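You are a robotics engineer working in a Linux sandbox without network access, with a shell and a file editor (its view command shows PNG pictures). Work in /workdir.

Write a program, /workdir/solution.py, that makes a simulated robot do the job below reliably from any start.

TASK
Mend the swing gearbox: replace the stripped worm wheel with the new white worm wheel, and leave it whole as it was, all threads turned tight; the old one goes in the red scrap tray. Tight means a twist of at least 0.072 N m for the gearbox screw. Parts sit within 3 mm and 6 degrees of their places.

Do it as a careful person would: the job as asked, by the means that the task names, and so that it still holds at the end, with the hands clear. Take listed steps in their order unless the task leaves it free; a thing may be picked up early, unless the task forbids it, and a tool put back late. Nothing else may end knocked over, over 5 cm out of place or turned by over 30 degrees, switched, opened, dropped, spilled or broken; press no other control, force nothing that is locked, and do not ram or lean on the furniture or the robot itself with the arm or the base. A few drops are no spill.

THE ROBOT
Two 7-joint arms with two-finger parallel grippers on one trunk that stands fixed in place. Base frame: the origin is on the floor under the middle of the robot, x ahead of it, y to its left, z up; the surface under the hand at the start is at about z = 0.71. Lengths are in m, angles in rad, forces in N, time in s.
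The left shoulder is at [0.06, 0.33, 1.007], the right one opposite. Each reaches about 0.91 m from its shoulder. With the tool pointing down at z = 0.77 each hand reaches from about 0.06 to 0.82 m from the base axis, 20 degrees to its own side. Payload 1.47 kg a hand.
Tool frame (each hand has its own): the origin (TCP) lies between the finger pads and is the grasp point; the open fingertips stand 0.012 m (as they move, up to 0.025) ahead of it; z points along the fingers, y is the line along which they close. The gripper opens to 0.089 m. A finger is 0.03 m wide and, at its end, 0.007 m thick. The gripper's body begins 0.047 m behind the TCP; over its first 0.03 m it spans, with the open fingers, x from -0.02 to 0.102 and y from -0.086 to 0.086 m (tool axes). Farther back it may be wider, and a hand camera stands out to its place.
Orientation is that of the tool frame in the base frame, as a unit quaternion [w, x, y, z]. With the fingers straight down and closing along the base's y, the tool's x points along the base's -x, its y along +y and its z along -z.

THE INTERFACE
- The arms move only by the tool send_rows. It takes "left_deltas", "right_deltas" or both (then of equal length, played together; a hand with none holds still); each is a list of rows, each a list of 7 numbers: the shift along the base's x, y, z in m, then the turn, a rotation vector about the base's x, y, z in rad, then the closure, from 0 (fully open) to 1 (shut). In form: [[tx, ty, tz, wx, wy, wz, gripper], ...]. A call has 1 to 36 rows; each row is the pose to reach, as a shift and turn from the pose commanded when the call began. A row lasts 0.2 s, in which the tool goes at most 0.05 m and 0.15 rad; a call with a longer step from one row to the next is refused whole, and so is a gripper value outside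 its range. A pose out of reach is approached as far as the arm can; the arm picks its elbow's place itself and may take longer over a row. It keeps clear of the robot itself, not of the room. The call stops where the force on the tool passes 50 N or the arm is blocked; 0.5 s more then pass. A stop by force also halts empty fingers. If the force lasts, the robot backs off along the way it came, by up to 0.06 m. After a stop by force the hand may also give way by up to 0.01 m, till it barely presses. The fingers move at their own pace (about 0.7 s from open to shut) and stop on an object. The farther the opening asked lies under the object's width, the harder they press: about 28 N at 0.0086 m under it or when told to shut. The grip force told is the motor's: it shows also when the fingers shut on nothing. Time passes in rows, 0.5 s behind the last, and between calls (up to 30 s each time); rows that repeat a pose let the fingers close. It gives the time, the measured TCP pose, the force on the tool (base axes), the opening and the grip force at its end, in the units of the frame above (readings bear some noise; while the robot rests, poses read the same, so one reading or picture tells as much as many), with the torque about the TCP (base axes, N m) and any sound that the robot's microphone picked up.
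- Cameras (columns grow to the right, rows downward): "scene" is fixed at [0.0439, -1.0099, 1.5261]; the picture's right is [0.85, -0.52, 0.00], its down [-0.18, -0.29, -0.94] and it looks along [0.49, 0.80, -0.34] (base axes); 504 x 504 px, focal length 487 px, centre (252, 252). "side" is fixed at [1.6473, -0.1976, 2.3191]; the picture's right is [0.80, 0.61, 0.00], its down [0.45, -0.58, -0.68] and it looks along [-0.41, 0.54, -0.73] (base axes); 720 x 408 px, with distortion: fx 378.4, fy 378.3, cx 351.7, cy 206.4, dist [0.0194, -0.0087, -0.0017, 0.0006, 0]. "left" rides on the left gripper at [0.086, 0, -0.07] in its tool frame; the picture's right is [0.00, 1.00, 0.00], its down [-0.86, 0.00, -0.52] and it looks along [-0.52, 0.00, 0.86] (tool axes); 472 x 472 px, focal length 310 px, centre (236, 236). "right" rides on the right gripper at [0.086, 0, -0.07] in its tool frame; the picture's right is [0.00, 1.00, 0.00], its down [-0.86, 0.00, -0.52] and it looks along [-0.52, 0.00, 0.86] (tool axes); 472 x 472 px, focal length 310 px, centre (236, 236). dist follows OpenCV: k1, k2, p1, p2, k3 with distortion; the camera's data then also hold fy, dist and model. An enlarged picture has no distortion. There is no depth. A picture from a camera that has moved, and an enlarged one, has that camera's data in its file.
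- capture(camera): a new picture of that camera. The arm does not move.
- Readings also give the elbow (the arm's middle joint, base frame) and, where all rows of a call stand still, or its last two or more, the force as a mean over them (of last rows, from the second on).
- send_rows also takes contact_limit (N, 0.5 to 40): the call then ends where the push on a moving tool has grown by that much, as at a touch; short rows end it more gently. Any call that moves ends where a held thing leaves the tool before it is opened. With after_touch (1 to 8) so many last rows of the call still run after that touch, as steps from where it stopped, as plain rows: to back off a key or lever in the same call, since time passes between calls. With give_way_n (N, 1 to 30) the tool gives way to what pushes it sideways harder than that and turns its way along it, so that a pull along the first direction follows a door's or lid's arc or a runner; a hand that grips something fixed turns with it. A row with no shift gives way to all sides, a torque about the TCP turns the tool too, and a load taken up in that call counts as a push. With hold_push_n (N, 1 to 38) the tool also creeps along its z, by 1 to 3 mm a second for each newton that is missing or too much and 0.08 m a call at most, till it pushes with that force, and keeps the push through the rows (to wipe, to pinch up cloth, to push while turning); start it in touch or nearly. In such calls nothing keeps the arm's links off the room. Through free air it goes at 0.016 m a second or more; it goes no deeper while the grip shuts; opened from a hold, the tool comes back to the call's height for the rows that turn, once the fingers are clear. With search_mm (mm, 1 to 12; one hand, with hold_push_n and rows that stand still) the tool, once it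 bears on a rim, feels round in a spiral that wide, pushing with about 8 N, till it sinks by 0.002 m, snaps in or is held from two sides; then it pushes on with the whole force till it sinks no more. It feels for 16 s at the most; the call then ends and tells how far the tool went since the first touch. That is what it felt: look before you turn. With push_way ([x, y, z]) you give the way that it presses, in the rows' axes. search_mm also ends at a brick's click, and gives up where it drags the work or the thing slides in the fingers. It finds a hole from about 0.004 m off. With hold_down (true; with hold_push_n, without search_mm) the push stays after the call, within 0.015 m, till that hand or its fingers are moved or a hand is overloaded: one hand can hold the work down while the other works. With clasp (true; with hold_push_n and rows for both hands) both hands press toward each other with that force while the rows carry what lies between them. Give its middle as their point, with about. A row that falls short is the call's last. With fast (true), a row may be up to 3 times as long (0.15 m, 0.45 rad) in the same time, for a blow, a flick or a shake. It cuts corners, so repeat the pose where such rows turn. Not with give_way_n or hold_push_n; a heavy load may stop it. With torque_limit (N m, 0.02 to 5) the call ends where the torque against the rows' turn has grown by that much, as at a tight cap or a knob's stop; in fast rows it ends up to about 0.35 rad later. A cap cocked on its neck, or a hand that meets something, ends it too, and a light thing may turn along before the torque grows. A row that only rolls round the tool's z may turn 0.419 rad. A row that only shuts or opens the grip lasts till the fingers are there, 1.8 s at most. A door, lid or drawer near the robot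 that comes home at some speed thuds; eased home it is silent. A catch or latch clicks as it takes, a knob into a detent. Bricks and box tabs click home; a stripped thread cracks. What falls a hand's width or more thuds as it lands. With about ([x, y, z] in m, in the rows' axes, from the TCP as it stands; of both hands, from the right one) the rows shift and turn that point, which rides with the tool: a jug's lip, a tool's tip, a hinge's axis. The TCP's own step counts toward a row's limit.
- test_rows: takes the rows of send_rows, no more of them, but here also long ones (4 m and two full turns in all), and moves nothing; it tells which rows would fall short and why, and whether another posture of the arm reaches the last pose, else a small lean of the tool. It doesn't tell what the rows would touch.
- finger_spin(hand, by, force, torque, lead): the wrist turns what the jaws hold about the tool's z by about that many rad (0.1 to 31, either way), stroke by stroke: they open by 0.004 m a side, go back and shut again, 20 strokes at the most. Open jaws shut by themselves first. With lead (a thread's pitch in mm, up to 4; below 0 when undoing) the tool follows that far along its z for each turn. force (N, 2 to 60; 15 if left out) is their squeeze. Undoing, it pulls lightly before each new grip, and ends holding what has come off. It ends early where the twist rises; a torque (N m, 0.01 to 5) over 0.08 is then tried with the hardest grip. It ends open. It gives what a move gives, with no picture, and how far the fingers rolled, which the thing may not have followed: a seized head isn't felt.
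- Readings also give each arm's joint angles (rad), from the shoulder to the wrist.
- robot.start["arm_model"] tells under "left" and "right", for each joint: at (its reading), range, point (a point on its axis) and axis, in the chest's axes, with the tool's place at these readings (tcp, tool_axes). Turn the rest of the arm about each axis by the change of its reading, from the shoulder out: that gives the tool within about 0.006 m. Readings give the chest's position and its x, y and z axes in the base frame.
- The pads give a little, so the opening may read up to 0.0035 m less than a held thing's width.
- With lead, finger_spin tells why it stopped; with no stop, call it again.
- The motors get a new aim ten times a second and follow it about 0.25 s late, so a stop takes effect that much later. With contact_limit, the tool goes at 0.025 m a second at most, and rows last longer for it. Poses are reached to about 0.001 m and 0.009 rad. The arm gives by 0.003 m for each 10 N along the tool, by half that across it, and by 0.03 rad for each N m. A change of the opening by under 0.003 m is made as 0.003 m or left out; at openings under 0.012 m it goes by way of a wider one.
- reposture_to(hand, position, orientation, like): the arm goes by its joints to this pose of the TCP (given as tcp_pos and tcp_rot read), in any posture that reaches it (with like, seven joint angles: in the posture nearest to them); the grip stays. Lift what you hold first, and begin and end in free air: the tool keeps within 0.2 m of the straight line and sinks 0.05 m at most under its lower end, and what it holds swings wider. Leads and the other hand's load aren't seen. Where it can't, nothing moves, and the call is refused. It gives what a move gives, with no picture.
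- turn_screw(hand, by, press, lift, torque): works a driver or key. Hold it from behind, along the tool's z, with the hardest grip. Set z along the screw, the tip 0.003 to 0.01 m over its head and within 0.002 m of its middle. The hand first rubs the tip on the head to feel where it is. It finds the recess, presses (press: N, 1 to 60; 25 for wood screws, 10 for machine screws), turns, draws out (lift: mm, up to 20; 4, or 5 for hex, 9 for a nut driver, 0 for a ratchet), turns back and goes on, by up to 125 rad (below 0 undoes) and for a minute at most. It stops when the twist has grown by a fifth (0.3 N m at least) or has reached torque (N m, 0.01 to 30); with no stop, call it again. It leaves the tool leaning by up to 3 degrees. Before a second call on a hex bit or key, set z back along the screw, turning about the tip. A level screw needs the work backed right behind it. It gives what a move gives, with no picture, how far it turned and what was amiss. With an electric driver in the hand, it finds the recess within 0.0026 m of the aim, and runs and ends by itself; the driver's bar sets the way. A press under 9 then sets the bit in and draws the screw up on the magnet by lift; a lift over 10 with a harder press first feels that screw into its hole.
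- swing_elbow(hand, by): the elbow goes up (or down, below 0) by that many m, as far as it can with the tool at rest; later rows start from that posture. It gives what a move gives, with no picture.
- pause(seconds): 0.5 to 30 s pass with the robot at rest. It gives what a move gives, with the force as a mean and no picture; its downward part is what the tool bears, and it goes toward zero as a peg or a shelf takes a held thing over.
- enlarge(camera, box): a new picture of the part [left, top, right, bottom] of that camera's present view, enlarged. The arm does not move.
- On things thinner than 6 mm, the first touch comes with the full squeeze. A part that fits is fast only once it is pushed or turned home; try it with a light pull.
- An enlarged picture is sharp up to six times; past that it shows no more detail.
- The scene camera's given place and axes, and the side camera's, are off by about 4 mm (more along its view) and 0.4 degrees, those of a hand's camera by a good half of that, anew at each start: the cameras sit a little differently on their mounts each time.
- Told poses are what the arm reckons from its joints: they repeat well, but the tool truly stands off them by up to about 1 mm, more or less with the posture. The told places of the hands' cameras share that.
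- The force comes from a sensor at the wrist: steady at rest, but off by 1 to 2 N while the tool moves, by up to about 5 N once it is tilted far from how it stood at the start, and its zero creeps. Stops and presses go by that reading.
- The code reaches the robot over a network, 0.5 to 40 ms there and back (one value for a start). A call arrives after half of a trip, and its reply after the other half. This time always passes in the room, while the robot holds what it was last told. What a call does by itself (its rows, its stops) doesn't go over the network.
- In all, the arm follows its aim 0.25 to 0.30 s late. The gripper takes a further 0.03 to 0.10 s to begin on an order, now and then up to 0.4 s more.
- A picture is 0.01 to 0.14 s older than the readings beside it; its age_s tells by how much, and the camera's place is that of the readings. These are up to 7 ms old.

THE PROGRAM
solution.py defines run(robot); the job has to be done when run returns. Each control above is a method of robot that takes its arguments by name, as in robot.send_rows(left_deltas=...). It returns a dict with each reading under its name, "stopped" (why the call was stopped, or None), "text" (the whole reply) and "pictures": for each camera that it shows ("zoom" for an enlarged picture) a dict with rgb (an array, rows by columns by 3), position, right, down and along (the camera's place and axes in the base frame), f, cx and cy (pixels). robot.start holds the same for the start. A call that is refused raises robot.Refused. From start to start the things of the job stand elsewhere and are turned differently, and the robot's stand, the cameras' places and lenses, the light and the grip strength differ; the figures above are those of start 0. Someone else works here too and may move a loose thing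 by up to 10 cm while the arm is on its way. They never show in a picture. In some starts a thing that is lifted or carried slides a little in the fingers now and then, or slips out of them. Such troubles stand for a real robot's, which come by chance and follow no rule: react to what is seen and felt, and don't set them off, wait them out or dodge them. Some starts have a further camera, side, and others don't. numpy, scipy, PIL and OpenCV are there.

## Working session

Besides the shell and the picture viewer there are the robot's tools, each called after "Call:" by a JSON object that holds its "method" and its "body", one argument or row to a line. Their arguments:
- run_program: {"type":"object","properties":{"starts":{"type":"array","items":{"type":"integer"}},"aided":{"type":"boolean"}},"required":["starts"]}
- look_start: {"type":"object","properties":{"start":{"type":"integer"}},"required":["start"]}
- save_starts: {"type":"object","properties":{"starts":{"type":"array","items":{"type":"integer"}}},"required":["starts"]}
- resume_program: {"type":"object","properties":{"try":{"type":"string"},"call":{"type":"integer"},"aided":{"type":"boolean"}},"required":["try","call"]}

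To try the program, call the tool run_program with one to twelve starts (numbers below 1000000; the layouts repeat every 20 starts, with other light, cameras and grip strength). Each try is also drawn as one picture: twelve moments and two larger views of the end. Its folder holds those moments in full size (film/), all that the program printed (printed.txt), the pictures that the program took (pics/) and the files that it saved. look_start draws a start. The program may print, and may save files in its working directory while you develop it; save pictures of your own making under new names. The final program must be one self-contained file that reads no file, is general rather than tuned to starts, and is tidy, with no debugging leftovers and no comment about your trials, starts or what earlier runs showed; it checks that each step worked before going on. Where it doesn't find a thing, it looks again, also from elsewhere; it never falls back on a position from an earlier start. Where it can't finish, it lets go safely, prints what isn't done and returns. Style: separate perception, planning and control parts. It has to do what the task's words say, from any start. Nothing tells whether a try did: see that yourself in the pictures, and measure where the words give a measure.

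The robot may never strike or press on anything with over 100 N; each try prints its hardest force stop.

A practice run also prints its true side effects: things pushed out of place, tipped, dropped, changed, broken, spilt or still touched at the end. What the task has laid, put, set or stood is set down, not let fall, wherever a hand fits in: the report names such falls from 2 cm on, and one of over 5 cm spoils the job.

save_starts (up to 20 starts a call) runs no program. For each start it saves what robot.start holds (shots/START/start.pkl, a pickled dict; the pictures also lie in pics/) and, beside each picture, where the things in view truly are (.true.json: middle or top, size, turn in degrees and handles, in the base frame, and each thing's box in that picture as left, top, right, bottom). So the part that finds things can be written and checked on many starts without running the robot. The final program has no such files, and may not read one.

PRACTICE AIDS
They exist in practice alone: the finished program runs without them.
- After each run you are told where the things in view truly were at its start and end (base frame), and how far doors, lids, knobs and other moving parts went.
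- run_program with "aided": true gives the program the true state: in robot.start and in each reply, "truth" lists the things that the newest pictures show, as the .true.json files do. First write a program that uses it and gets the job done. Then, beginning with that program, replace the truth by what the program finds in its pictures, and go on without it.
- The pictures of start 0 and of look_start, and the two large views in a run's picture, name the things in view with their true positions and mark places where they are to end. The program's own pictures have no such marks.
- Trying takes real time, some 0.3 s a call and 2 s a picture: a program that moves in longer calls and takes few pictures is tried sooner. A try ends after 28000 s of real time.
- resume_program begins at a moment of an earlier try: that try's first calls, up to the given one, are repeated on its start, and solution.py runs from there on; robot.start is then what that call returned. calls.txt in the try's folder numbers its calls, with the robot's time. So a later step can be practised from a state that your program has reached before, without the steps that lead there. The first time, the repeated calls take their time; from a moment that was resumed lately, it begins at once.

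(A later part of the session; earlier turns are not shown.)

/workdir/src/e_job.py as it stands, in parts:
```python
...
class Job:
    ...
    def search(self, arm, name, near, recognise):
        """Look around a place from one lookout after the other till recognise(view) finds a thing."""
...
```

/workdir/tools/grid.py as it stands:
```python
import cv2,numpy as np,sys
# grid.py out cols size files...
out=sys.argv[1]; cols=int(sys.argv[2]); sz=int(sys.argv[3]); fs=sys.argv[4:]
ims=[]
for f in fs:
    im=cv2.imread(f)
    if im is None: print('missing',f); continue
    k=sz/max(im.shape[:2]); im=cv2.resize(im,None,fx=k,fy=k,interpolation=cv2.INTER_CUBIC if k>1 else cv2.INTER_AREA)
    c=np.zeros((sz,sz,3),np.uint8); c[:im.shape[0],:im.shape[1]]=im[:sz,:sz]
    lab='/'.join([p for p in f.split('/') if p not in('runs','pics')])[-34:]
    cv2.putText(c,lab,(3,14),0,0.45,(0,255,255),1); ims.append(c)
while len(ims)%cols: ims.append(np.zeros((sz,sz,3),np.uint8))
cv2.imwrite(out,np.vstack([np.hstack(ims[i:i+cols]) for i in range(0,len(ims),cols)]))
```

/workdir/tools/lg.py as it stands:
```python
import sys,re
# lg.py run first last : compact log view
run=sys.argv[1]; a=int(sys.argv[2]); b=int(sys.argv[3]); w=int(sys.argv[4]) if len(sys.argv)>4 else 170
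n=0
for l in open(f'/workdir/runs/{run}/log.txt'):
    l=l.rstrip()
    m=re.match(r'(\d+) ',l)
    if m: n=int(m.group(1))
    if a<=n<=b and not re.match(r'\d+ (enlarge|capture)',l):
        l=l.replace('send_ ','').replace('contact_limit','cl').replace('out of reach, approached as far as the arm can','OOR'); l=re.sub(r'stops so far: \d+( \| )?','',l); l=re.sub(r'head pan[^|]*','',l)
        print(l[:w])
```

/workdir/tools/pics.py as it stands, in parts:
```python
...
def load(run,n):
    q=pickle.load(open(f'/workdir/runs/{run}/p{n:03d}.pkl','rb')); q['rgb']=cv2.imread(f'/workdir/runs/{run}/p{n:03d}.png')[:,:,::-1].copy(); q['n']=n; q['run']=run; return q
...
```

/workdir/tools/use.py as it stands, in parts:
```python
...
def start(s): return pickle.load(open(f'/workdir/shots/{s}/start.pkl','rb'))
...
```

```bash
cd /workdir && cat > tools/ev.py <<'EOF'
import sys,re
# ev.py run [first last w]: notes and unusual events only
a=int(sys.argv[2]) if len(sys.argv)>2 else 0; b=int(sys.argv[3]) if len(sys.argv)>3 else 9999; w=int(sys.argv[4]) if len(sys.argv)>4 else 150
n=0;t=0;where=''
for l in open(f'/workdir/runs/{sys.argv[1]}/log.txt'):
    l=l.rstrip(); m=re.match(r'(\d+) (\d+)?',l)
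    if m: n=int(m.group(1)); t=m.group(2) or t
    if l.startswith('>>'): where=l[3:].replace('traced>','')
    if not a<=n<=b: continue
    l=l.replace('send_ ','').replace('contact_limit','cl').replace('out of reach, approached as far as the arm can','OOR'); l=re.sub(r'stops so far: \d+( \| )?','',l)
    if l.startswith('##'):
        if not re.search('nest|cutters|leaflet|wire|cloth|rotor|gear scrap',l): print(n,t,'' if 'truth' in l else where[-28:],l[2:w])
    elif re.search(r'OOR|heard|leant|left the tool|blocked|turn_|passed|search',l) and m: print(l[:w+60])
EOF
python tools/ev.py 019_start7; python tools/lg.py 019_start0 180 190 250;  python tools/lg.py 019_start3 172 181 250
```

```text
0 0   truth pedestal fan motor [0.499, 0.0, 0.766] -88.0 0
0 0   truth white worm wheel [0.616, -0.232, 0.736] -180.0 0
0 0   truth black gearbox cover [0.501, -0.05, 0.788] -88.0 0
0 0   truth cream pull knob [0.501, -0.05, 0.823] -88.0 0
0 0   truth blue screwdriver [0.567, -0.24, 0.733] -90.0 0
0 0   truth gear board [0.615, -0.24, 0.721] -90.0 0
0 0   truth red scrap tray [0.611, 0.193, 0.722] -81.0 0
0 0   truth screws [0.469, -0.022, 0.773] 0 [0.471, -0.082, 0.773] 0 [0.533, -0.079, 0.773] 0
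3 6 search_closed_gearbox>search  find_part [(([ 0.4981, -0.0498,0.836 ]), 1.3005329370498657), (([ 0.551 , -0.2101,0.836 ]), 0.9498274326324463), (([ 0.5041, -0.0014,0.836 ]), 0.78
4 6 sed_gearbox>search>recognise  find_part [(([ 0.4973, -0.05,0.836 ]), 1.328606128692627)]
4 6 sed_gearbox>search>recognise  find_pattern Pattern(centre=([ 0.4971, -0.0499]), axis=np.float64(1.6100365295519543), places=([[ 0.465 , -0.0213], [ 0.4675, -0.081 ], [ 0.5292, -
6 8 survey>search  find_driver Driver(butt=([ 0.5619, -0.1392]), direction=-1.6038178688993392)
10 12 survey>inspect_anew  find_pattern Pattern(centre=([ 0.4994, -0.0468]), axis=np.float64(1.6128558786062819), places=([[ 0.4671, -0.0182], [ 0.4696, -0.0779], [ 0.5316, -
12 14 survey>inspect  find_pattern Pattern(centre=([ 0.4993, -0.0468]), axis=np.float64(1.6119341079214284), places=([[ 0.4671, -0.0183], [ 0.4696, -0.078 ], [ 0.5314, -
14 17 survey>inspect  find_pattern Pattern(centre=([ 0.5044, -0.0531]), axis=np.float64(1.6102515841484994), places=([[ 0.4723, -0.0246], [ 0.4745, -0.0841], [ 0.5363, -
16 20 survey>inspect  find_pattern Pattern(centre=([ 0.5011, -0.0503]), axis=np.float64(1.611732285008844), places=([[ 0.4689, -0.0216], [ 0.4714, -0.0816], [ 0.5334, -0
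16 20 survey>inspect  parking_spot [ 0.4409 -0.2059]
16 20 survey>inspect  parking_spot [ 0.3539 -0.0499]
16 20 survey>inspect  parking_spot [0.3629 0.0251]
16 20 survey>inspect  parking_spot [ 0.3449 -0.1249]
22 27 _knob>grasp>check_hold[knob]  find_part [(([ 0.5013, -0.0493,0.8358]), 0.7474885582923889)]
22 27 _knob>grasp>check_hold[knob]  check_hold 0.0010948972554537023
31 46 r 0.5007 -0.0504 0.8519 F 0.3 -0.1 0.1 Tz -0.01 o 0.0217 J7 1.232 n=1 heard: pop
36 52   truth cream pull knob [0.501, -0.05, 0.854] -87.0 0
36 52 take_off>check_hold[knob]  find_part [(([ 0.501 , -0.0492,0.8669]), 0.8478531837463379)]
36 52 take_off>check_hold[knob]  check_hold 0.0015379206741571473
38 54   truth cream pull knob [0.363, 0.025, 0.748] -88.0 0
38 54 set_down>check_hold[knob]  find_part [(([0.3632, 0.0284, 0.7605]), 0.3405418395996094)]
38 54 set_down>check_hold[knob]  check_hold None
42 59   truth cream pull knob [0.363, 0.026, 0.723] -87.0 0
42 59 set_down[knob]  find_part [(([0.3631, 0.0258, 0.736 ]), 1.4264326095581055)]
44 62   truth brass clutch collar [0.501, -0.05, 0.795] -88.0 0
44 62 undo_screws>inspect  find_pattern Pattern(centre=([ 0.5017, -0.0503]), axis=np.float64(1.6126507231412697), places=([[ 0.4694, -0.0216], [ 0.4719, -0.0816], [ 0.5341, -
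69 132 undo_screws>feel_head>rise  feel_head 0.0045999999999999375
71 135   truth screws [0.469, -0.022, 0.778] 0 [0.472, -0.082, 0.773] 0 [0.533, -0.079, 0.773] 0
71 135 undo_screws>inspect  find_pattern Pattern(centre=([ 0.5012, -0.0499]), axis=np.float64(1.6180700036625546), places=([[ 0.4687, -0.0216], [ 0.4719, -0.0811], [ 0.5334, -
96 204 undo_screws>feel_head>rise  feel_head 0.0044999999999999485
98 207   truth screws [0.469, -0.022, 0.778] 0 [0.471, -0.081, 0.778] 0 [0.533, -0.079, 0.773] 0
98 207 undo_screws>inspect  find_pattern Pattern(centre=([ 0.5009, -0.0502]), axis=np.float64(1.620565440467868), places=([[ 0.4689, -0.0219], [ 0.4714, -0.0819], [ 0.5329, -0
123 277 undo_screws>feel_head>rise  feel_head 0.0044999999999999485
125 279   truth screws [0.468, -0.021, 0.778] 0 [0.47, -0.081, 0.778] 0 [0.532, -0.079, 0.778] 0
125 279 inspect  find_pattern Pattern(centre=([ 0.4998, -0.0502]), axis=np.float64(1.606963424784423), places=([[ 0.4679, -0.0217], [ 0.4699, -0.0812], [ 0.5317, -0
129 284 _off>grasp>check_hold[cover]  find_part [(([ 0.4998, -0.05,0.8045]), 0.4720759987831116)]
129 284 _off>grasp>check_hold[cover]  check_hold None
132 286   truth black gearbox cover [0.5, -0.05, 0.856] -88.0 0
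132 286   truth screws [0.468, -0.022, 0.841] 0 [0.47, -0.081, 0.841] 0 [0.532, -0.079, 0.841] 0
132 286 take_off>check_hold[cover]  find_part [(([ 0.4994, -0.0501,0.872 ]), 1.299117088317871)]
132 286 take_off>check_hold[cover]  check_hold 0.0007421590126111773
134 289   truth black gearbox cover [0.441, -0.206, 0.75] -88.0 0
134 289   truth screws [0.408, -0.177, 0.735] 0 [0.41, -0.237, 0.735] 0 [0.473, -0.235, 0.735] 0
134 289 set_down>check_hold[cover]  find_part [(([ 0.4407, -0.2061,0.7661]), 1.7028343677520752)]
134 289 set_down>check_hold[cover]  check_hold 0.0008049844718999101
138 293   truth black gearbox cover [0.441, -0.206, 0.725] -88.0 0
138 293   truth screws [0.409, -0.177, 0.718] 0 [0.411, -0.237, 0.718] 0 [0.473, -0.235, 0.718] 0
138 293 set_down[cover]  find_part [(([ 0.4411, -0.2065,0.741 ]), 1.9243197441101074)]
140 296   truth stripped worm wheel [0.5, -0.05, 0.772] -88.0 0
140 296 inspect[collar]  find_pattern Pattern(centre=([ 0.5003, -0.0502]), axis=np.float64(1.6035538769529247), places=([[ 0.4683, -0.0212], [ 0.4703, -0.0812], [ 0.5323, -
144 300 off>grasp>check_hold[collar]  find_part [(([ 0.4994, -0.0505,0.8001]), 0.8260122537612915)]
144 300 off>grasp>check_hold[collar]  check_hold 0.00036000000000002697
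147 302   truth brass clutch collar [0.5, -0.05, 0.846] -88.0 0
147 302 take_off>check_hold[collar]  find_part [(([ 0.4997, -0.0498,0.8513]), 1.1272175312042236)]
147 302 take_off>check_hold[collar]  check_hold 0.000648999229583532
149 304   truth brass clutch collar [0.353, -0.049, 0.74] -88.0 0
149 304 set_down>check_hold[collar]  find_part [(([ 0.3527, -0.0497,0.7448]), 1.0073802471160889)]
149 304 set_down>check_hold[collar]  check_hold 0.0009178235124467129
153 309   truth brass clutch collar [0.354, -0.049, 0.715] -88.0 0
153 309 set_down[collar]  find_part [(([ 0.3541, -0.0492,0.72]), 1.576049566268921)]
155 311 inspect[stripped wheel]  find_pattern Pattern(centre=([ 0.5001, -0.0502]), axis=np.float64(1.6035538769311535), places=([[ 0.4681, -0.0212], [ 0.4701, -0.0812], [ 0.5321, -
159 316 p>check_hold[stripped wheel]  find_part [(([ 0.4952, -0.0547,0.7904]), 0.47619980573654175)]
159 316 p>check_hold[stripped wheel]  check_hold None
162 319   truth stripped worm wheel [0.5, -0.05, 0.859] -88.0 0
162 319 f>check_hold[stripped wheel]  find_part [(([ 0.499 , -0.0499,0.877 ]), 0.8950231075286865)]
162 319 f>check_hold[stripped wheel]  check_hold 0.0009178235124467129
164 321   truth stripped worm wheel [0.346, -0.125, 0.752] -88.0 0
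164 321 n>check_hold[stripped wheel]  find_part [(([ 0.345 , -0.1245,0.7707]), 0.9963006377220154)]
164 321 n>check_hold[stripped wheel]  check_hold 0.0005692099788303421
168 326   truth stripped worm wheel [0.345, -0.125, 0.728] -88.0 0
168 326 set_down[stripped wheel]  find_part [(([ 0.3453, -0.1253,0.746 ]), 1.7304966449737549)]
171 332 _tray>search[stripped wheel]  find_tray [0.6066 0.1952]
173 335 locate>sight[stripped wheel]  find_part [(([ 0.3424, -0.1228,0.746 ]), 1.456394910812378)]
177 339 p>check_hold[stripped wheel]  find_part [(([ 0.3481, -0.1206,0.7429]), 0.8455002307891846)]
177 339 p>check_hold[stripped wheel]  check_hold 0.006552098900352473
179 340   truth stripped worm wheel [0.346, -0.123, 0.755] -88.0 0
179 340 p>check_hold[stripped wheel]  find_part [(([ 0.3489, -0.1207,0.7695]), 0.8558865189552307)]
179 340 p>check_hold[stripped wheel]  check_hold 0.006889557315241706
181 344   truth stripped worm wheel [0.57, 0.196, 1.004] -72.0 1
181 344 _tray>search[stripped wheel]  find_tray [0.6074 0.1939]
183 346   truth stripped worm wheel [0.61, 0.195, 0.759] -71.0 1
183 346 n>check_hold[stripped wheel]  find_part [(([0.6123, 0.1985, 0.7743]), 0.9727159738540649)]
183 346 n>check_hold[stripped wheel]  check_hold 0.006409617773315377
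187 350   truth stripped worm wheel [0.611, 0.194, 0.732] -70.0 0
187 350 eel>set_down[stripped wheel]  find_part [(([0.6076, 0.1961, 0.75]), 1.3524949550628662)]
191 359 p>locate>search[white wheel]  find_part [(([ 0.6157, -0.2315,0.754 ]), 1.1751492023468018), (([ 0.534 , -0.0719,0.754 ]), 0.9785546064376831), (([ 0.6424, -0.0852,0.754 ]), 0.52
192 359 earch>recognise[white wheel]  find_part [(([ 0.6163, -0.2315,0.754 ]), 1.2489221096038818)]
194 361 up>locate>sight[white wheel]  find_part [(([ 0.6166, -0.2322,0.754 ]), 1.5842549800872803)]
196 363 up>locate>sight[white wheel]  find_part [(([ 0.6157, -0.2319,0.754 ]), 1.6025928258895874)]
196 363 up>locate>sight[white wheel]  crossing [ 0.6166 -0.23210.7531]
200 367   truth white worm wheel [0.616, -0.232, 0.736] 180.0 0
200 367 rasp>check_hold[white wheel]  find_part [(([ 0.6168, -0.2325,0.7533]), 1.290709137916565)]
200 367 rasp>check_hold[white wheel]  check_hold 0.0004024922359499923
202 368   truth white worm wheel [0.616, -0.232, 0.761] 180.0 0
202 368 k_up>check_hold[white wheel]  find_part [(([ 0.6168, -0.2323,0.7781]), 1.225562334060669)]
202 368 k_up>check_hold[white wheel]  check_hold 0.0007636753236814697
204 371   truth white worm wheel [0.502, -0.098, 0.888] 113.0 0
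204 371 put_on>inspect[white wheel]  find_pattern Pattern(centre=([ 0.4999, -0.0506]), axis=np.float64(1.6067126449652631), places=([[ 0.4678, -0.0217], [ 0.4701, -0.0817], [ 0.5318, -
206 372   truth white worm wheel [0.501, -0.051, 0.859] 113.0 0
206 372 t_on>check_hold[white wheel]  find_part [(([ 0.5002, -0.0515,0.8768]), 0.7707668542861938)]
206 372 t_on>check_hold[white wheel]  check_hold 0.0007636753236814549
209 377   truth white worm wheel [0.5, -0.05, 0.772] 112.0 0
209 377 t_on>check_hold[white wheel]  find_part [(([ 0.5038, -0.0531,0.7893]), 0.4240418076515198)]
209 377 t_on>check_hold[white wheel]  check_hold None
213 382 pick_up>locate>sight[collar]  find_part [(([ 0.3539, -0.0489,0.72]), 1.5390280485153198)]
217 386 _up>grasp>check_hold[collar]  find_part [(([ 0.3535, -0.0497,0.7195]), 1.1379101276397705)]
217 386 _up>grasp>check_hold[collar]  check_hold 0.0010495713410721792
219 387   truth brass clutch collar [0.354, -0.049, 0.74] -88.0 0
219 387 pick_up>check_hold[collar]  find_part [(([ 0.3537, -0.0496,0.745 ]), 1.0270450115203857)]
219 387 pick_up>check_hold[collar]  check_hold 0.0005091168824543327
221 390 put_on>inspect[collar]  find_pattern Pattern(centre=([ 0.4999, -0.0509]), axis=np.float64(1.603553876921944), places=([[ 0.4679, -0.0219], [ 0.4699, -0.0819], [ 0.5319, -0
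223 391   truth brass clutch collar [0.5, -0.05, 0.847] -88.0 0
223 391 put_on>check_hold[collar]  find_part [(([ 0.4997, -0.0509,0.8519]), 1.1859883069992065)]
223 391 put_on>check_hold[collar]  check_hold 0.000569209978830318
226 394   truth brass clutch collar [0.5, -0.051, 0.795] -88.0 0
226 394 put_on>check_hold[collar]  find_part [(([ 0.4997, -0.0513,0.7996]), 0.6948115229606628)]
226 394 put_on>check_hold[collar]  check_hold 0.0009000000000000286
230 399 locate>sight[cover]  find_part [(([ 0.4407, -0.2061,0.741 ]), 1.8505945205688477)]
231 399 traced[stripped wheel]  find_pattern Pattern(centre=([ 0.4414, -0.2058]), axis=np.float64(1.5974993404129758), places=([[ 0.4097, -0.1769], [ 0.4112, -0.2364], [ 0.4732, -
233 401 pick_up>locate>sight[cover]  find_part [(([ 0.4407, -0.2065,0.741 ]), 1.8295340538024902)]
237 405 k_up>grasp>check_hold[cover]  find_part [(([ 0.4402, -0.2064,0.7411]), 1.7534708976745605)]
237 405 k_up>grasp>check_hold[cover]  check_hold 0.0005692099788302983
239 406   truth black gearbox cover [0.44, -0.206, 0.75] -89.0 0
239 406 pick_up>check_hold[cover]  find_part [(([ 0.4398, -0.2065,0.766 ]), 1.7081106901168823)]
239 406 pick_up>check_hold[cover]  check_hold 0.00035999999999997145
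241 408   truth black gearbox cover [0.502, -0.099, 0.891] -88.0 0
241 408 put_on>inspect[cover]  find_pattern Pattern(centre=([ 0.5001, -0.0511]), axis=np.float64(1.603553876952731), places=([[ 0.4681, -0.0221], [ 0.4701, -0.0821], [ 0.5321, -0
243 410   truth black gearbox cover [0.501, -0.051, 0.856] -88.0 0
243 410 put_on>check_hold[cover]  find_part [(([ 0.5 , -0.0506,0.8721]), 1.2432891130447388)]
243 410 put_on>check_hold[cover]  check_hold 0.0006489992295835051
246 431 r 0.5 -0.0509 0.8104 F -2.0 -2.2 6.8 Tz -0.07 o 0.0268 J7 -0.883 n=11 hold_push_n=10 search_mm=3 the right tool went since the first touch: [0.0001, 0.0, -0.0013]
247 431   truth brass clutch collar [0.5, -0.051, 0.795] -85.0 0
247 431   truth black gearbox cover [0.5, -0.051, 0.789] -89.0 0
247 431 put_on>check_hold[cover]  find_part [(([ 0.5001, -0.0532,0.8026]), 0.3834887444972992)]
247 431 put_on>check_hold[cover]  check_hold None
251 436   truth screws [0.468, -0.022, 0.778] 0 [0.471, -0.083, 0.778] 26 [0.53, -0.079, 0.778] 20
251 436 rews>inspect[stripped wheel]  find_pattern Pattern(centre=([ 0.4986, -0.0507]), axis=np.float64(1.5906722112168041), places=([[ 0.4679, -0.0221], [ 0.4686, -0.0809], [ 0.5286, -
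251 436 rews>inspect[stripped wheel]  FAILED Traceback (most recent call last):
253 436 traced  mount [ 0.0004  0.0031  0.001  -0.0029  0.0002  0.0001]
## truth stripped worm wheel [0.471, 0.083, 1.004] -89.0 0
## find_tray [0.5070.0847]
>> traced>scrap_old_wheel>set_down>travel[stripped wheel]
181 361 l 0.5073 0.0839 0.7846 F 0.6 0.0 0.1 Tz -0.01 o 0.0147 J7 0.051 n=8
>> traced>scrap_old_wheel>set_down>check_hold[stripped wheel]
## truth stripped worm wheel [0.51, 0.084, 0.759] -87.0 0
## find_part [(([0.5113, 0.0832, 0.7748]), 0.9493906497955322)]
## check_hold 0.004024922359499695
>> traced>scrap_old_wheel>set_down>touch[stripped wheel]
183 363 l 0.5074 0.085 0.7568 F 0.1 0.2 0.6 Tz 0.0 o 0.0147 J7 0.024 n=1 cl=3 stopped in row 1 (left hand): touch
>> traced>scrap_old_wheel>set_down>grip>stay[stripped wheel]
184 365 l 0.5074 0.085 0.7568 F 0.3 0.0 0.0 Tz 0.0 o 0.0308 J7 0.024 n=3
>> traced>scrap_old_wheel>set_down>rise[stripped wheel]
185 366 l 0.5062 0.0848 0.8304 F 0.5 0.1 -0.5 Tz 0.0 o 0.0308 J7 0.066 n=2
>> traced>scrap_old_wheel>set_down[stripped wheel]
## truth stripped worm wheel [0.51, 0.085, 0.732] -87.0 0
## find_part [(([0.5085, 0.0831, 0.75]), 1.334976077079773)]
>> traced>scrap_old_wheel[stripped wheel]
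>> traced>scrap_old_wheel>rest>travel[stripped wheel]
188 369 l 0.5066 0.0854 0.9091 F 0.5 -0.3 -0.2 Tz -0.01 o 0.0308 J7 3.065 n=26 left hand OOR: row 11 (row 11: joint 6, 7 at its end (1 is at the shoulder); short by 0.001 m and 0.279 rad)
## FAILED Traceback (most recent call last):
  File "solution.py", line 1215, in traced
    try: body(self)
         ~~~~^^^^^^
  File "solution.py", line 1127, in run
    self.scrap_old_wheel()
    ~~~~~~~~~~~~~~~~~~~~^^
  File "solution.py", line 1108, in scrap_old_wheel
    left.rest()
    ~~~~~~~~~^^
  File "solution.py", line 661, in rest
    self.travel(place, nearest_heading(self.side, place, self.heading))
    ~~~~~~~~~~~^^^^^^^^^^^^^^^^^^^^^^^^^^^^^^^^^^^^^^^^^^^^^^^^^^^^^^^^
  File "solution.py", line 657, in travel
    return self.follow(route)
           ~~~~~~~~~~~^^^^^^^
  File "solution.py", line 615, in follow
    raise Unfinished(f"the {self.side} arm does not reach {batch[-1][0].round(3)}")
<run_path>.Unfinished: the left arm does not reach [0.33 0.45 1.  ]

>> traced
## mount [ 0.0009  0.0015  0.0005 -0.0015  0.0007  0.0003]
## find_part [(([0.357 , 0.0607, 0.746 ]), 1.263954520225525)]
>> traced>scrap_old_wheel>pick_up>grasp[stripped wheel]
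173 344 l 0.357 0.061 0.7793 F -0.1 0.1 0.1 Tz 0.0 o 0.0308 J7 0.143 n=2
>> traced>scrap_old_wheel>pick_up>grasp>touch[stripped wheel]
174 345 l 0.3568 0.0608 0.7537 F -0.4 -0.1 0.1 Tz 0.0 o 0.0308 J7 0.096 n=1 cl=4
>> traced>scrap_old_wheel>pick_up>grasp>grip>stay[stripped wheel]
175 347 l 0.3568 0.0608 0.7537 F -0.4 0.1 0.2 Tz 0.0 o 0.0148 J7 0.096 n=3
>> traced>scrap_old_wheel>pick_up>grasp>check_hold[stripped wheel]
## find_part [(([0.3568, 0.0625, 0.7439]), 0.7134519815444946)]
## check_hold 0.0016199999999999964
>> traced>scrap_old_wheel>pick_up>rise[stripped wheel]
177 348 l 0.3571 0.0604 0.7794 F 0.2 0.0 -0.1 Tz 0.0 o 0.0148 J7 0.124 n=3
>> traced>scrap_old_wheel>pick_up>check_hold[stripped wheel]
## truth stripped worm wheel [0.358, 0.06, 0.754] -83.0 0
## find_part [(([0.3574, 0.0612, 0.7696]), 0.7025431394577026)]
## check_hold 0.0008049844718999101
>> traced>scrap_old_wheel>find_the_tray>search>travel[stripped wheel]
179 351 l 0.5107 0.055 0.9957 F -0.2 0.1 0.1 Tz -0.01 o 0.0148 J7 0.457 n=12 left hand OOR: row 10 (row 10: joint 6 at its end (1 is at the shoulder); short by 0.036 m and 0.0 rad)
## FAILED Traceback (most recent call last):
  File "solution.py", line 1215, in traced
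    try: body(self)
         ~~~~^^^^^^
  File "solution.py", line 1127, in run
    self.scrap_old_wheel()
    ~~~~~~~~~~~~~~~~~~~~^^
  File "solution.py", line 1106, in scrap_old_wheel
    self.set_down(left, OLD_WHEEL, find_the_tray(tray), TRAY_FLOOR)
                                   ~~~~~~~~~~~~~^^^^^^
  File "solution.py", line 1102, in find_the_tray
    return self.search(left, "tray", near, lambda view: find_tray(view, near, 0.3))
           ~~~~~~~~~~~^^^^^^^^^^^^^^^^^^^^^^^^^^^^^^^^^^^^^^^^^^^^^^^^^^^^^^^^^^^^^
  File "solution.py", line 707, in search
    arm.travel(place, heading)
    ~~~~~~~~~~^^^^^^^^^^^^^^^^
  File "solution.py", line 657, in travel
    return self.follow(route)
           ~~~~~~~~~~~^^^^^^^
  File "solution.py", line 615, in follow
    raise Unfinished(f"the {self.side} arm does not reach {batch[-1][0].round(3)}")
<run_path>.Unfinished: the left arm does not reach [0.573 0.052 1.03 ]

>> traced
## truth stripped worm wheel [0.512, 0.055, 0.97] -82.0 1
## mount [-0.0003  0.0008  0.0009 -0.001  -0.0006 -0.0003]
```

```bash
cd /workdir && grep -E '^[0-9]+ [0-9]+ send_ l|test_rows' runs/019_start0/log.txt | cut -c1-200 | head -20; echo; grep -E '^[0-9]+ [0-9]+ send_ l|test_rows' runs/019_start7/log.txt | cut -c1-200 | head -20; python tools/lg.py 019_start7 240 252 200; python - <<'EOF'
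import pickle
s=pickle.load(open('/workdir/shots/0/start.pkl','rb'))
import pprint; pprint.pprint(s['arm_model'])
EOF
```

```text
1 6 send_ l 0.3294 0.4502 1.0 F 0.3 -0.1 -0.2 Tz 0.01 o 0.0889 J7 2.759 n=25 
17 test_rows l every row is in reach
23 37 send_ l 0.3896 0.0816 0.9733 F 0.5 -0.4 0.3 Tz -0.01 o 0.0 J7 -0.094 n=36 
24 40 send_ l 0.4682 -0.1111 0.8029 F 0.2 0.0 0.2 Tz -0.01 o 0.0 J7 -1.442 n=16 
25 42 send_ l 0.4689 -0.1111 0.7994 F 0.4 0.2 1.0 Tz -0.01 o 0.0 J7 -1.443 n=1 contact_limit=5 stopped in row 1 (left hand): touch
26 44 send_ l 0.4686 -0.1112 0.7987 F -7.3 8.4 24.0 Tz -0.06 o 0.0 J7 -1.445 n=7 hold_push_n=24 push_way=[0, 0, -1] hold_down=True 
31 49 send_ l 0.4099 -0.0314 0.9503 F 0.5 -0.4 0.0 Tz -0.02 o 0.0 J7 -1.388 n=6 
32 53 send_ l 0.3302 0.4493 0.9895 F 0.3 -0.3 0.3 Tz 0.01 o 0.0 J7 0.445 n=13 
169 347 send_ l 0.5096 0.1511 1.0232 F 0.7 0.3 0.0 Tz 0.0 o 0.0 J7 0.161 n=11 
171 350 send_ l 0.3698 0.0119 0.8201 F 0.8 0.3 0.3 Tz 0.0 o 0.0308 J7 0.262 n=10 
173 351 send_ l 0.3673 0.0101 0.7796 F 1.0 0.3 0.3 Tz 0.0 o 0.0308 J7 0.215 n=2 
174 353 send_ l 0.3672 0.0098 0.7531 F 0.5 0.4 0.3 Tz 0.0 o 0.0308 J7 0.215 n=1 contact_limit=4 
175 354 send_ l 0.3673 0.0099 0.7531 F 0.8 0.1 0.0 Tz 0.0 o 0.0147 J7 0.204 n=3 
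177 356 send_ l 0.3674 0.0092 0.7787 F 0.5 0.0 0.2 Tz -0.01 o 0.0147 J7 0.222 n=3 
179 359 send_ l 0.469 0.083 1.0286 F 1.0 0.0 -0.3 Tz -0.01 o 0.0147 J7 0.154 n=10 
181 361 send_ l 0.5073 0.0839 0.7846 F 0.6 0.0 0.1 Tz -0.01 o 0.0147 J7 0.051 n=8 
183 363 send_ l 0.5074 0.085 0.7568 F 0.1 0.2 0.6 Tz 0.0 o 0.0147 J7 0.024 n=1 contact_limit=3 stopped in row 1 (left hand): touch
184 365 send_ l 0.5074 0.085 0.7568 F 0.3 0.0 0.0 Tz 0.0 o 0.0308 J7 0.024 n=3 
185 366 send_ l 0.5062 0.0848 0.8304 F 0.5 0.1 -0.5 Tz 0.0 o 0.0308 J7 0.066 n=2 
188 369 send_ l 0.5066 0.0854 0.9091 F 0.5 -0.3 -0.2 Tz -0.01 o 0.0308 J7 3.065 n=26 left hand out of reach, approached as far as the arm can: row 11 (row 11: joint 6, 7 at its end (1 is at the should

1 5 send_ l 0.3297 0.4499 0.9998 F -0.1 0.3 0.2 Tz 0.01 o 0.0887 J7 2.524 n=22 
17 test_rows l every row is in reach
23 34 send_ l 0.3925 0.1579 0.9732 F -0.2 0.4 -0.3 Tz 0.01 o 0.0 J7 -0.81 n=36 
24 39 send_ l 0.4702 -0.0104 0.8027 F -0.4 0.4 -0.4 Tz 0.04 o 0.0 J7 -1.021 n=16 
25 40 send_ l 0.471 -0.0112 0.7996 F -0.9 0.5 0.3 Tz 0.08 o 0.0 J7 -1.026 n=1 contact_limit=5 stopped in row 1 (left hand): touch
26 42 send_ l 0.4712 -0.0107 0.799 F -7.2 4.7 24.2 Tz 0.04 o 0.0 J7 -1.026 n=7 hold_push_n=24 push_way=[0, 0, -1] hold_down=True 
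32 48 send_ l 0.4095 0.0688 0.9517 F -0.3 0.3 -0.5 Tz 0.02 o 0.0 J7 -1.573 n=6 
33 50 send_ l 0.3297 0.4496 0.9909 F 0.0 -0.4 0.0 Tz 0.01 o 0.0 J7 -1.927 n=10 
170 332 send_ l 0.5108 0.1489 1.0242 F -0.1 0.0 -0.1 Tz 0.0 o 0.0 J7 -2.669 n=11 
172 335 send_ l 0.3454 -0.1252 0.8214 F -0.2 0.2 0.4 Tz 0.01 o 0.0308 J7 -2.478 n=13 
174 336 send_ l 0.3423 -0.1227 0.7801 F 0.3 0.4 0.3 Tz 0.0 o 0.0308 J7 -2.517 n=2 
175 337 send_ l 0.342 -0.123 0.7528 F -0.5 0.2 -0.1 Tz 0.01 o 0.0308 J7 -2.553 n=1 contact_limit=4 
176 339 send_ l 0.342 -0.123 0.7527 F -0.3 0.2 0.2 Tz 0.01 o 0.0148 J7 -2.552 n=3 
178 340 send_ l 0.3424 -0.1231 0.7793 F -0.2 -0.1 0.1 Tz 0.01 o 0.0148 J7 -2.519 n=3 
180 344 send_ l 0.5671 0.1954 1.0288 F -0.1 0.3 0.1 Tz 0.0 o 0.0148 J7 -2.829 n=16 
182 346 send_ l 0.6072 0.1946 0.7841 F 0.0 -0.1 0.4 Tz 0.02 o 0.0148 J7 -2.969 n=8 
184 348 send_ l 0.6077 0.1943 0.7567 F 0.0 0.3 0.8 Tz 0.01 o 0.0148 J7 -2.939 n=1 contact_limit=3 stopped in row 1 (left hand): touch
185 349 send_ l 0.6067 0.1939 0.7566 F 0.1 0.4 0.2 Tz 0.01 o 0.0308 J7 -2.939 n=3 
186 350 send_ l 0.6073 0.1939 0.8306 F -0.3 0.2 0.3 Tz 0.01 o 0.0308 J7 -2.882 n=2 
189 356 send_ l 0.3293 0.4501 0.9994 F 0.2 0.2 0.3 Tz 0.01 o 0.0308 J7 1.855 n=24 
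240 408 r 0.5017 -0.0991 0.9147 F 0.0 0.2 -0.6 Tz -0.02 o 0.0268 J7 -1.07 n=9
>> traced>put_on>inspect[cover]
## truth black gearbox cover [0.502, -0.099, 0.891] -88.0 0
## find_pattern Pattern(centre=([ 0.5001, -0.0511]), axis=np.float64(1.603553876952731), places=([[ 0.4681, -0.0221], [ 0.4701, -0.0821], [ 0.5321, -0.0801]]), scores=([2.1444, 2.0708, 1.9873]))
>> traced>put_on[cover]
242 410 r 0.5005 -0.0502 0.8799 F 0.0 0.3 -0.5 Tz 0.0 o 0.0268 J7 -0.932 n=2
>> traced>put_on>check_hold[cover]
## truth black gearbox cover [0.501, -0.051, 0.856] -88.0 0
## find_part [(([ 0.5 , -0.0506,0.8721]), 1.2432891130447388)]
## check_hold 0.0006489992295835051
>> traced>put_on[cover]
244 410 r 0.5002 -0.0514 0.8666 F 0.1 0.5 -0.5 Tz -0.01 o 0.0268 J7 -0.923 n=1
>> traced>put_on>touch[cover]
245 412 r 0.5005 -0.0514 0.8382 F 0.3 0.1 -0.4 Tz 0.0 o 0.0268 J7 -0.902 n=2 cl=4 stopped in row 2 (right hand): touch
>> traced>put_on>stay[cover]
246 431 r 0.5 -0.0509 0.8104 F -2.0 -2.2 6.8 Tz -0.07 o 0.0268 J7 -0.883 n=11 hold_push_n=10 search_mm=3 the right tool went since the first touch: [0.0001, 0.0, -0.0013]
>> traced>put_on>check_hold[cover]
## truth brass clutch collar [0.5, -0.051, 0.795] -85.0 0
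## truth black gearbox cover [0.5, -0.051, 0.789] -89.0 0
## find_part [(([ 0.5001, -0.0532,0.8026]), 0.3834887444972992)]
## check_hold None
>> traced>put_on>grip>stay[cover]
248 433 r 0.4998 -0.0512 0.8104 F 0.1 0.3 -0.2 Tz -0.02 o 0.0428 J7 -0.883 n=3
>> traced>put_on>rise[cover]
249 434 r 0.4993 -0.05 0.9071 F -0.1 0.2 -0.2 Tz -0.01 o 0.0428 J7 -0.944 n=3
>> traced>run_down_screws>inspect>travel[stripped wheel]
250 436 r 0.5012 -0.0991 0.9125 F 0.4 0.3 -0.3 Tz -0.01 o 0.0428 J7 -1.058 n=4
>> traced>run_down_screws>inspect[stripped wheel]
## truth screws [0.468, -0.022, 0.778] 0 [0.471, -0.083, 0.778] 26 [0.53, -0.079, 0.778] 20
## find_pattern Pattern(centre=([ 0.4986, -0.0507]), axis=np.float64(1.5906722112168041), places=([[ 0.4679, -0.0221], [ 0.4686, -0.0809], [ 0.5286, -0.0786]]), scores=([1.2796, 0.3368, 0.8626]))
## FAILED Traceback (most recent call last):
  File "solution.py", line 1215, in traced
    try: body(self)
         ~~~~^^^^^^
  File "solution.py", line 1137, in run
    self.run_down_screws()
    ~~~~~~~~~~~~~~~~~~~~^^
  File "solution.py", line 937, in run_down_screws
    xy = self.inspect(HEAD_RIMS, HEAD_TOP + THREAD * (1 - k / 3))[1].places[k]
         ~~~~~~~~~~~~^^^^^^^^^^^^^^^^^^^^^^^^^^^^^^^^^^^^^^^^^^^^
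  File "solution.py", line 733, in inspect
    raise Unfinished("the gearbox is not to be seen")
<run_path>.Unfinished: the gearbox is not to be seen

>> traced
{'left': {'at': [0.50772,
                 -0.01117,
                 0.07278,
                 1.86785,
                 0.00105,
                 1.28474,
                 -2.5611],
          'axis': [[0.0, 0.0, -1.0],
                   [0.4862, 0.8739, 0.0],
                   [0.0098, -0.0054, -0.9999],
                   [0.5485, 0.8362, 0.0008],
                   [-0.8024, 0.526, 0.2821],
                   [0.5482, 0.8363, -0.0002],
                   [0.0001, 0.0002, 1.0]],
          'point': [[0.06, 0.33, 0.0],
                    [0.06, 0.33, 0.0],
                    [0.0571, 0.3316, 0.293],
                    [0.101, 0.3028, 0.2936],
                    [0.3941, 0.1106, 0.2713],
                    [0.3941, 0.1106, 0.2713],
                    [0.4576, 0.0689, 0.1743]],
          'range': [[-3.05433, 3.05433],
                    [-2.02458, 2.05949],
                    [-3.05433, 3.05433],
                    [-0.05236, 3.15905],
                    [-3.05433, 3.05433],
                    [-1.65806, 3.10669],
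                    [-3.05433, 3.05433]],
          'slides': [False, False, False, False, False, False, False],
          'tcp': [0.4576, 0.0689, 0.0245],
          'tool_axes': [[-1.0, -0.0002, 0.0001],
                        [-0.0002, 1.0, -0.0002],
                        [-0.0001, -0.0002, -1.0]]},
 'right': {'at': [1.18281,
                  -0.51732,
                  -0.96988,
                  2.11656,
                  -0.43022,
                  1.35682,
                  -2.76425],
           'axis': [[0.0, 0.0, 1.0],
                    [-0.9257, 0.3783, 0.0],
                    [-0.1871, -0.4578, 0.8692],
                    [-0.2522, 0.8775, 0.4079],
                    [0.9086, 0.3597, -0.2121],
                    [-0.368, 0.9298, 0.0004],
                    [0.0, 0.0004, -1.0]],
           'point': [[0.06, -0.33, 0.0],
                     [0.06, -0.33, 0.0],
                     [0.0052, -0.4641, 0.2547],
                     [0.055, -0.4566, 0.2693],
                     [0.392, -0.358, 0.2655],
                     [0.392, -0.358, 0.2655],
                     [0.4627, -0.33, 0.1685]],
           'range': [[-3.05433, 3.05433],
                     [-2.02458, 2.05949],
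                     [-3.05433, 3.05433],
                     [-0.05236, 3.15905],
                     [-3.05433, 3.05433],
                     [-1.65806, 3.10669],
                     [-3.05433, 3.05433]],
           'slides': [False, False, False, False, False, False, False],
           'tcp': [0.4627, -0.3299, 0.0187],
           'tool_axes': [[-1.0, 0.0004, 0.0],
                         [0.0004, 1.0, 0.0004],
                         [0.0, 0.0004, -1.0]]}}
```

```bash
cd /workdir && python tools/grid.py tmp/g.png 3 470 runs/019_start7/p{231,239,241,243,247,251}.png
```

```text
(no output)
```

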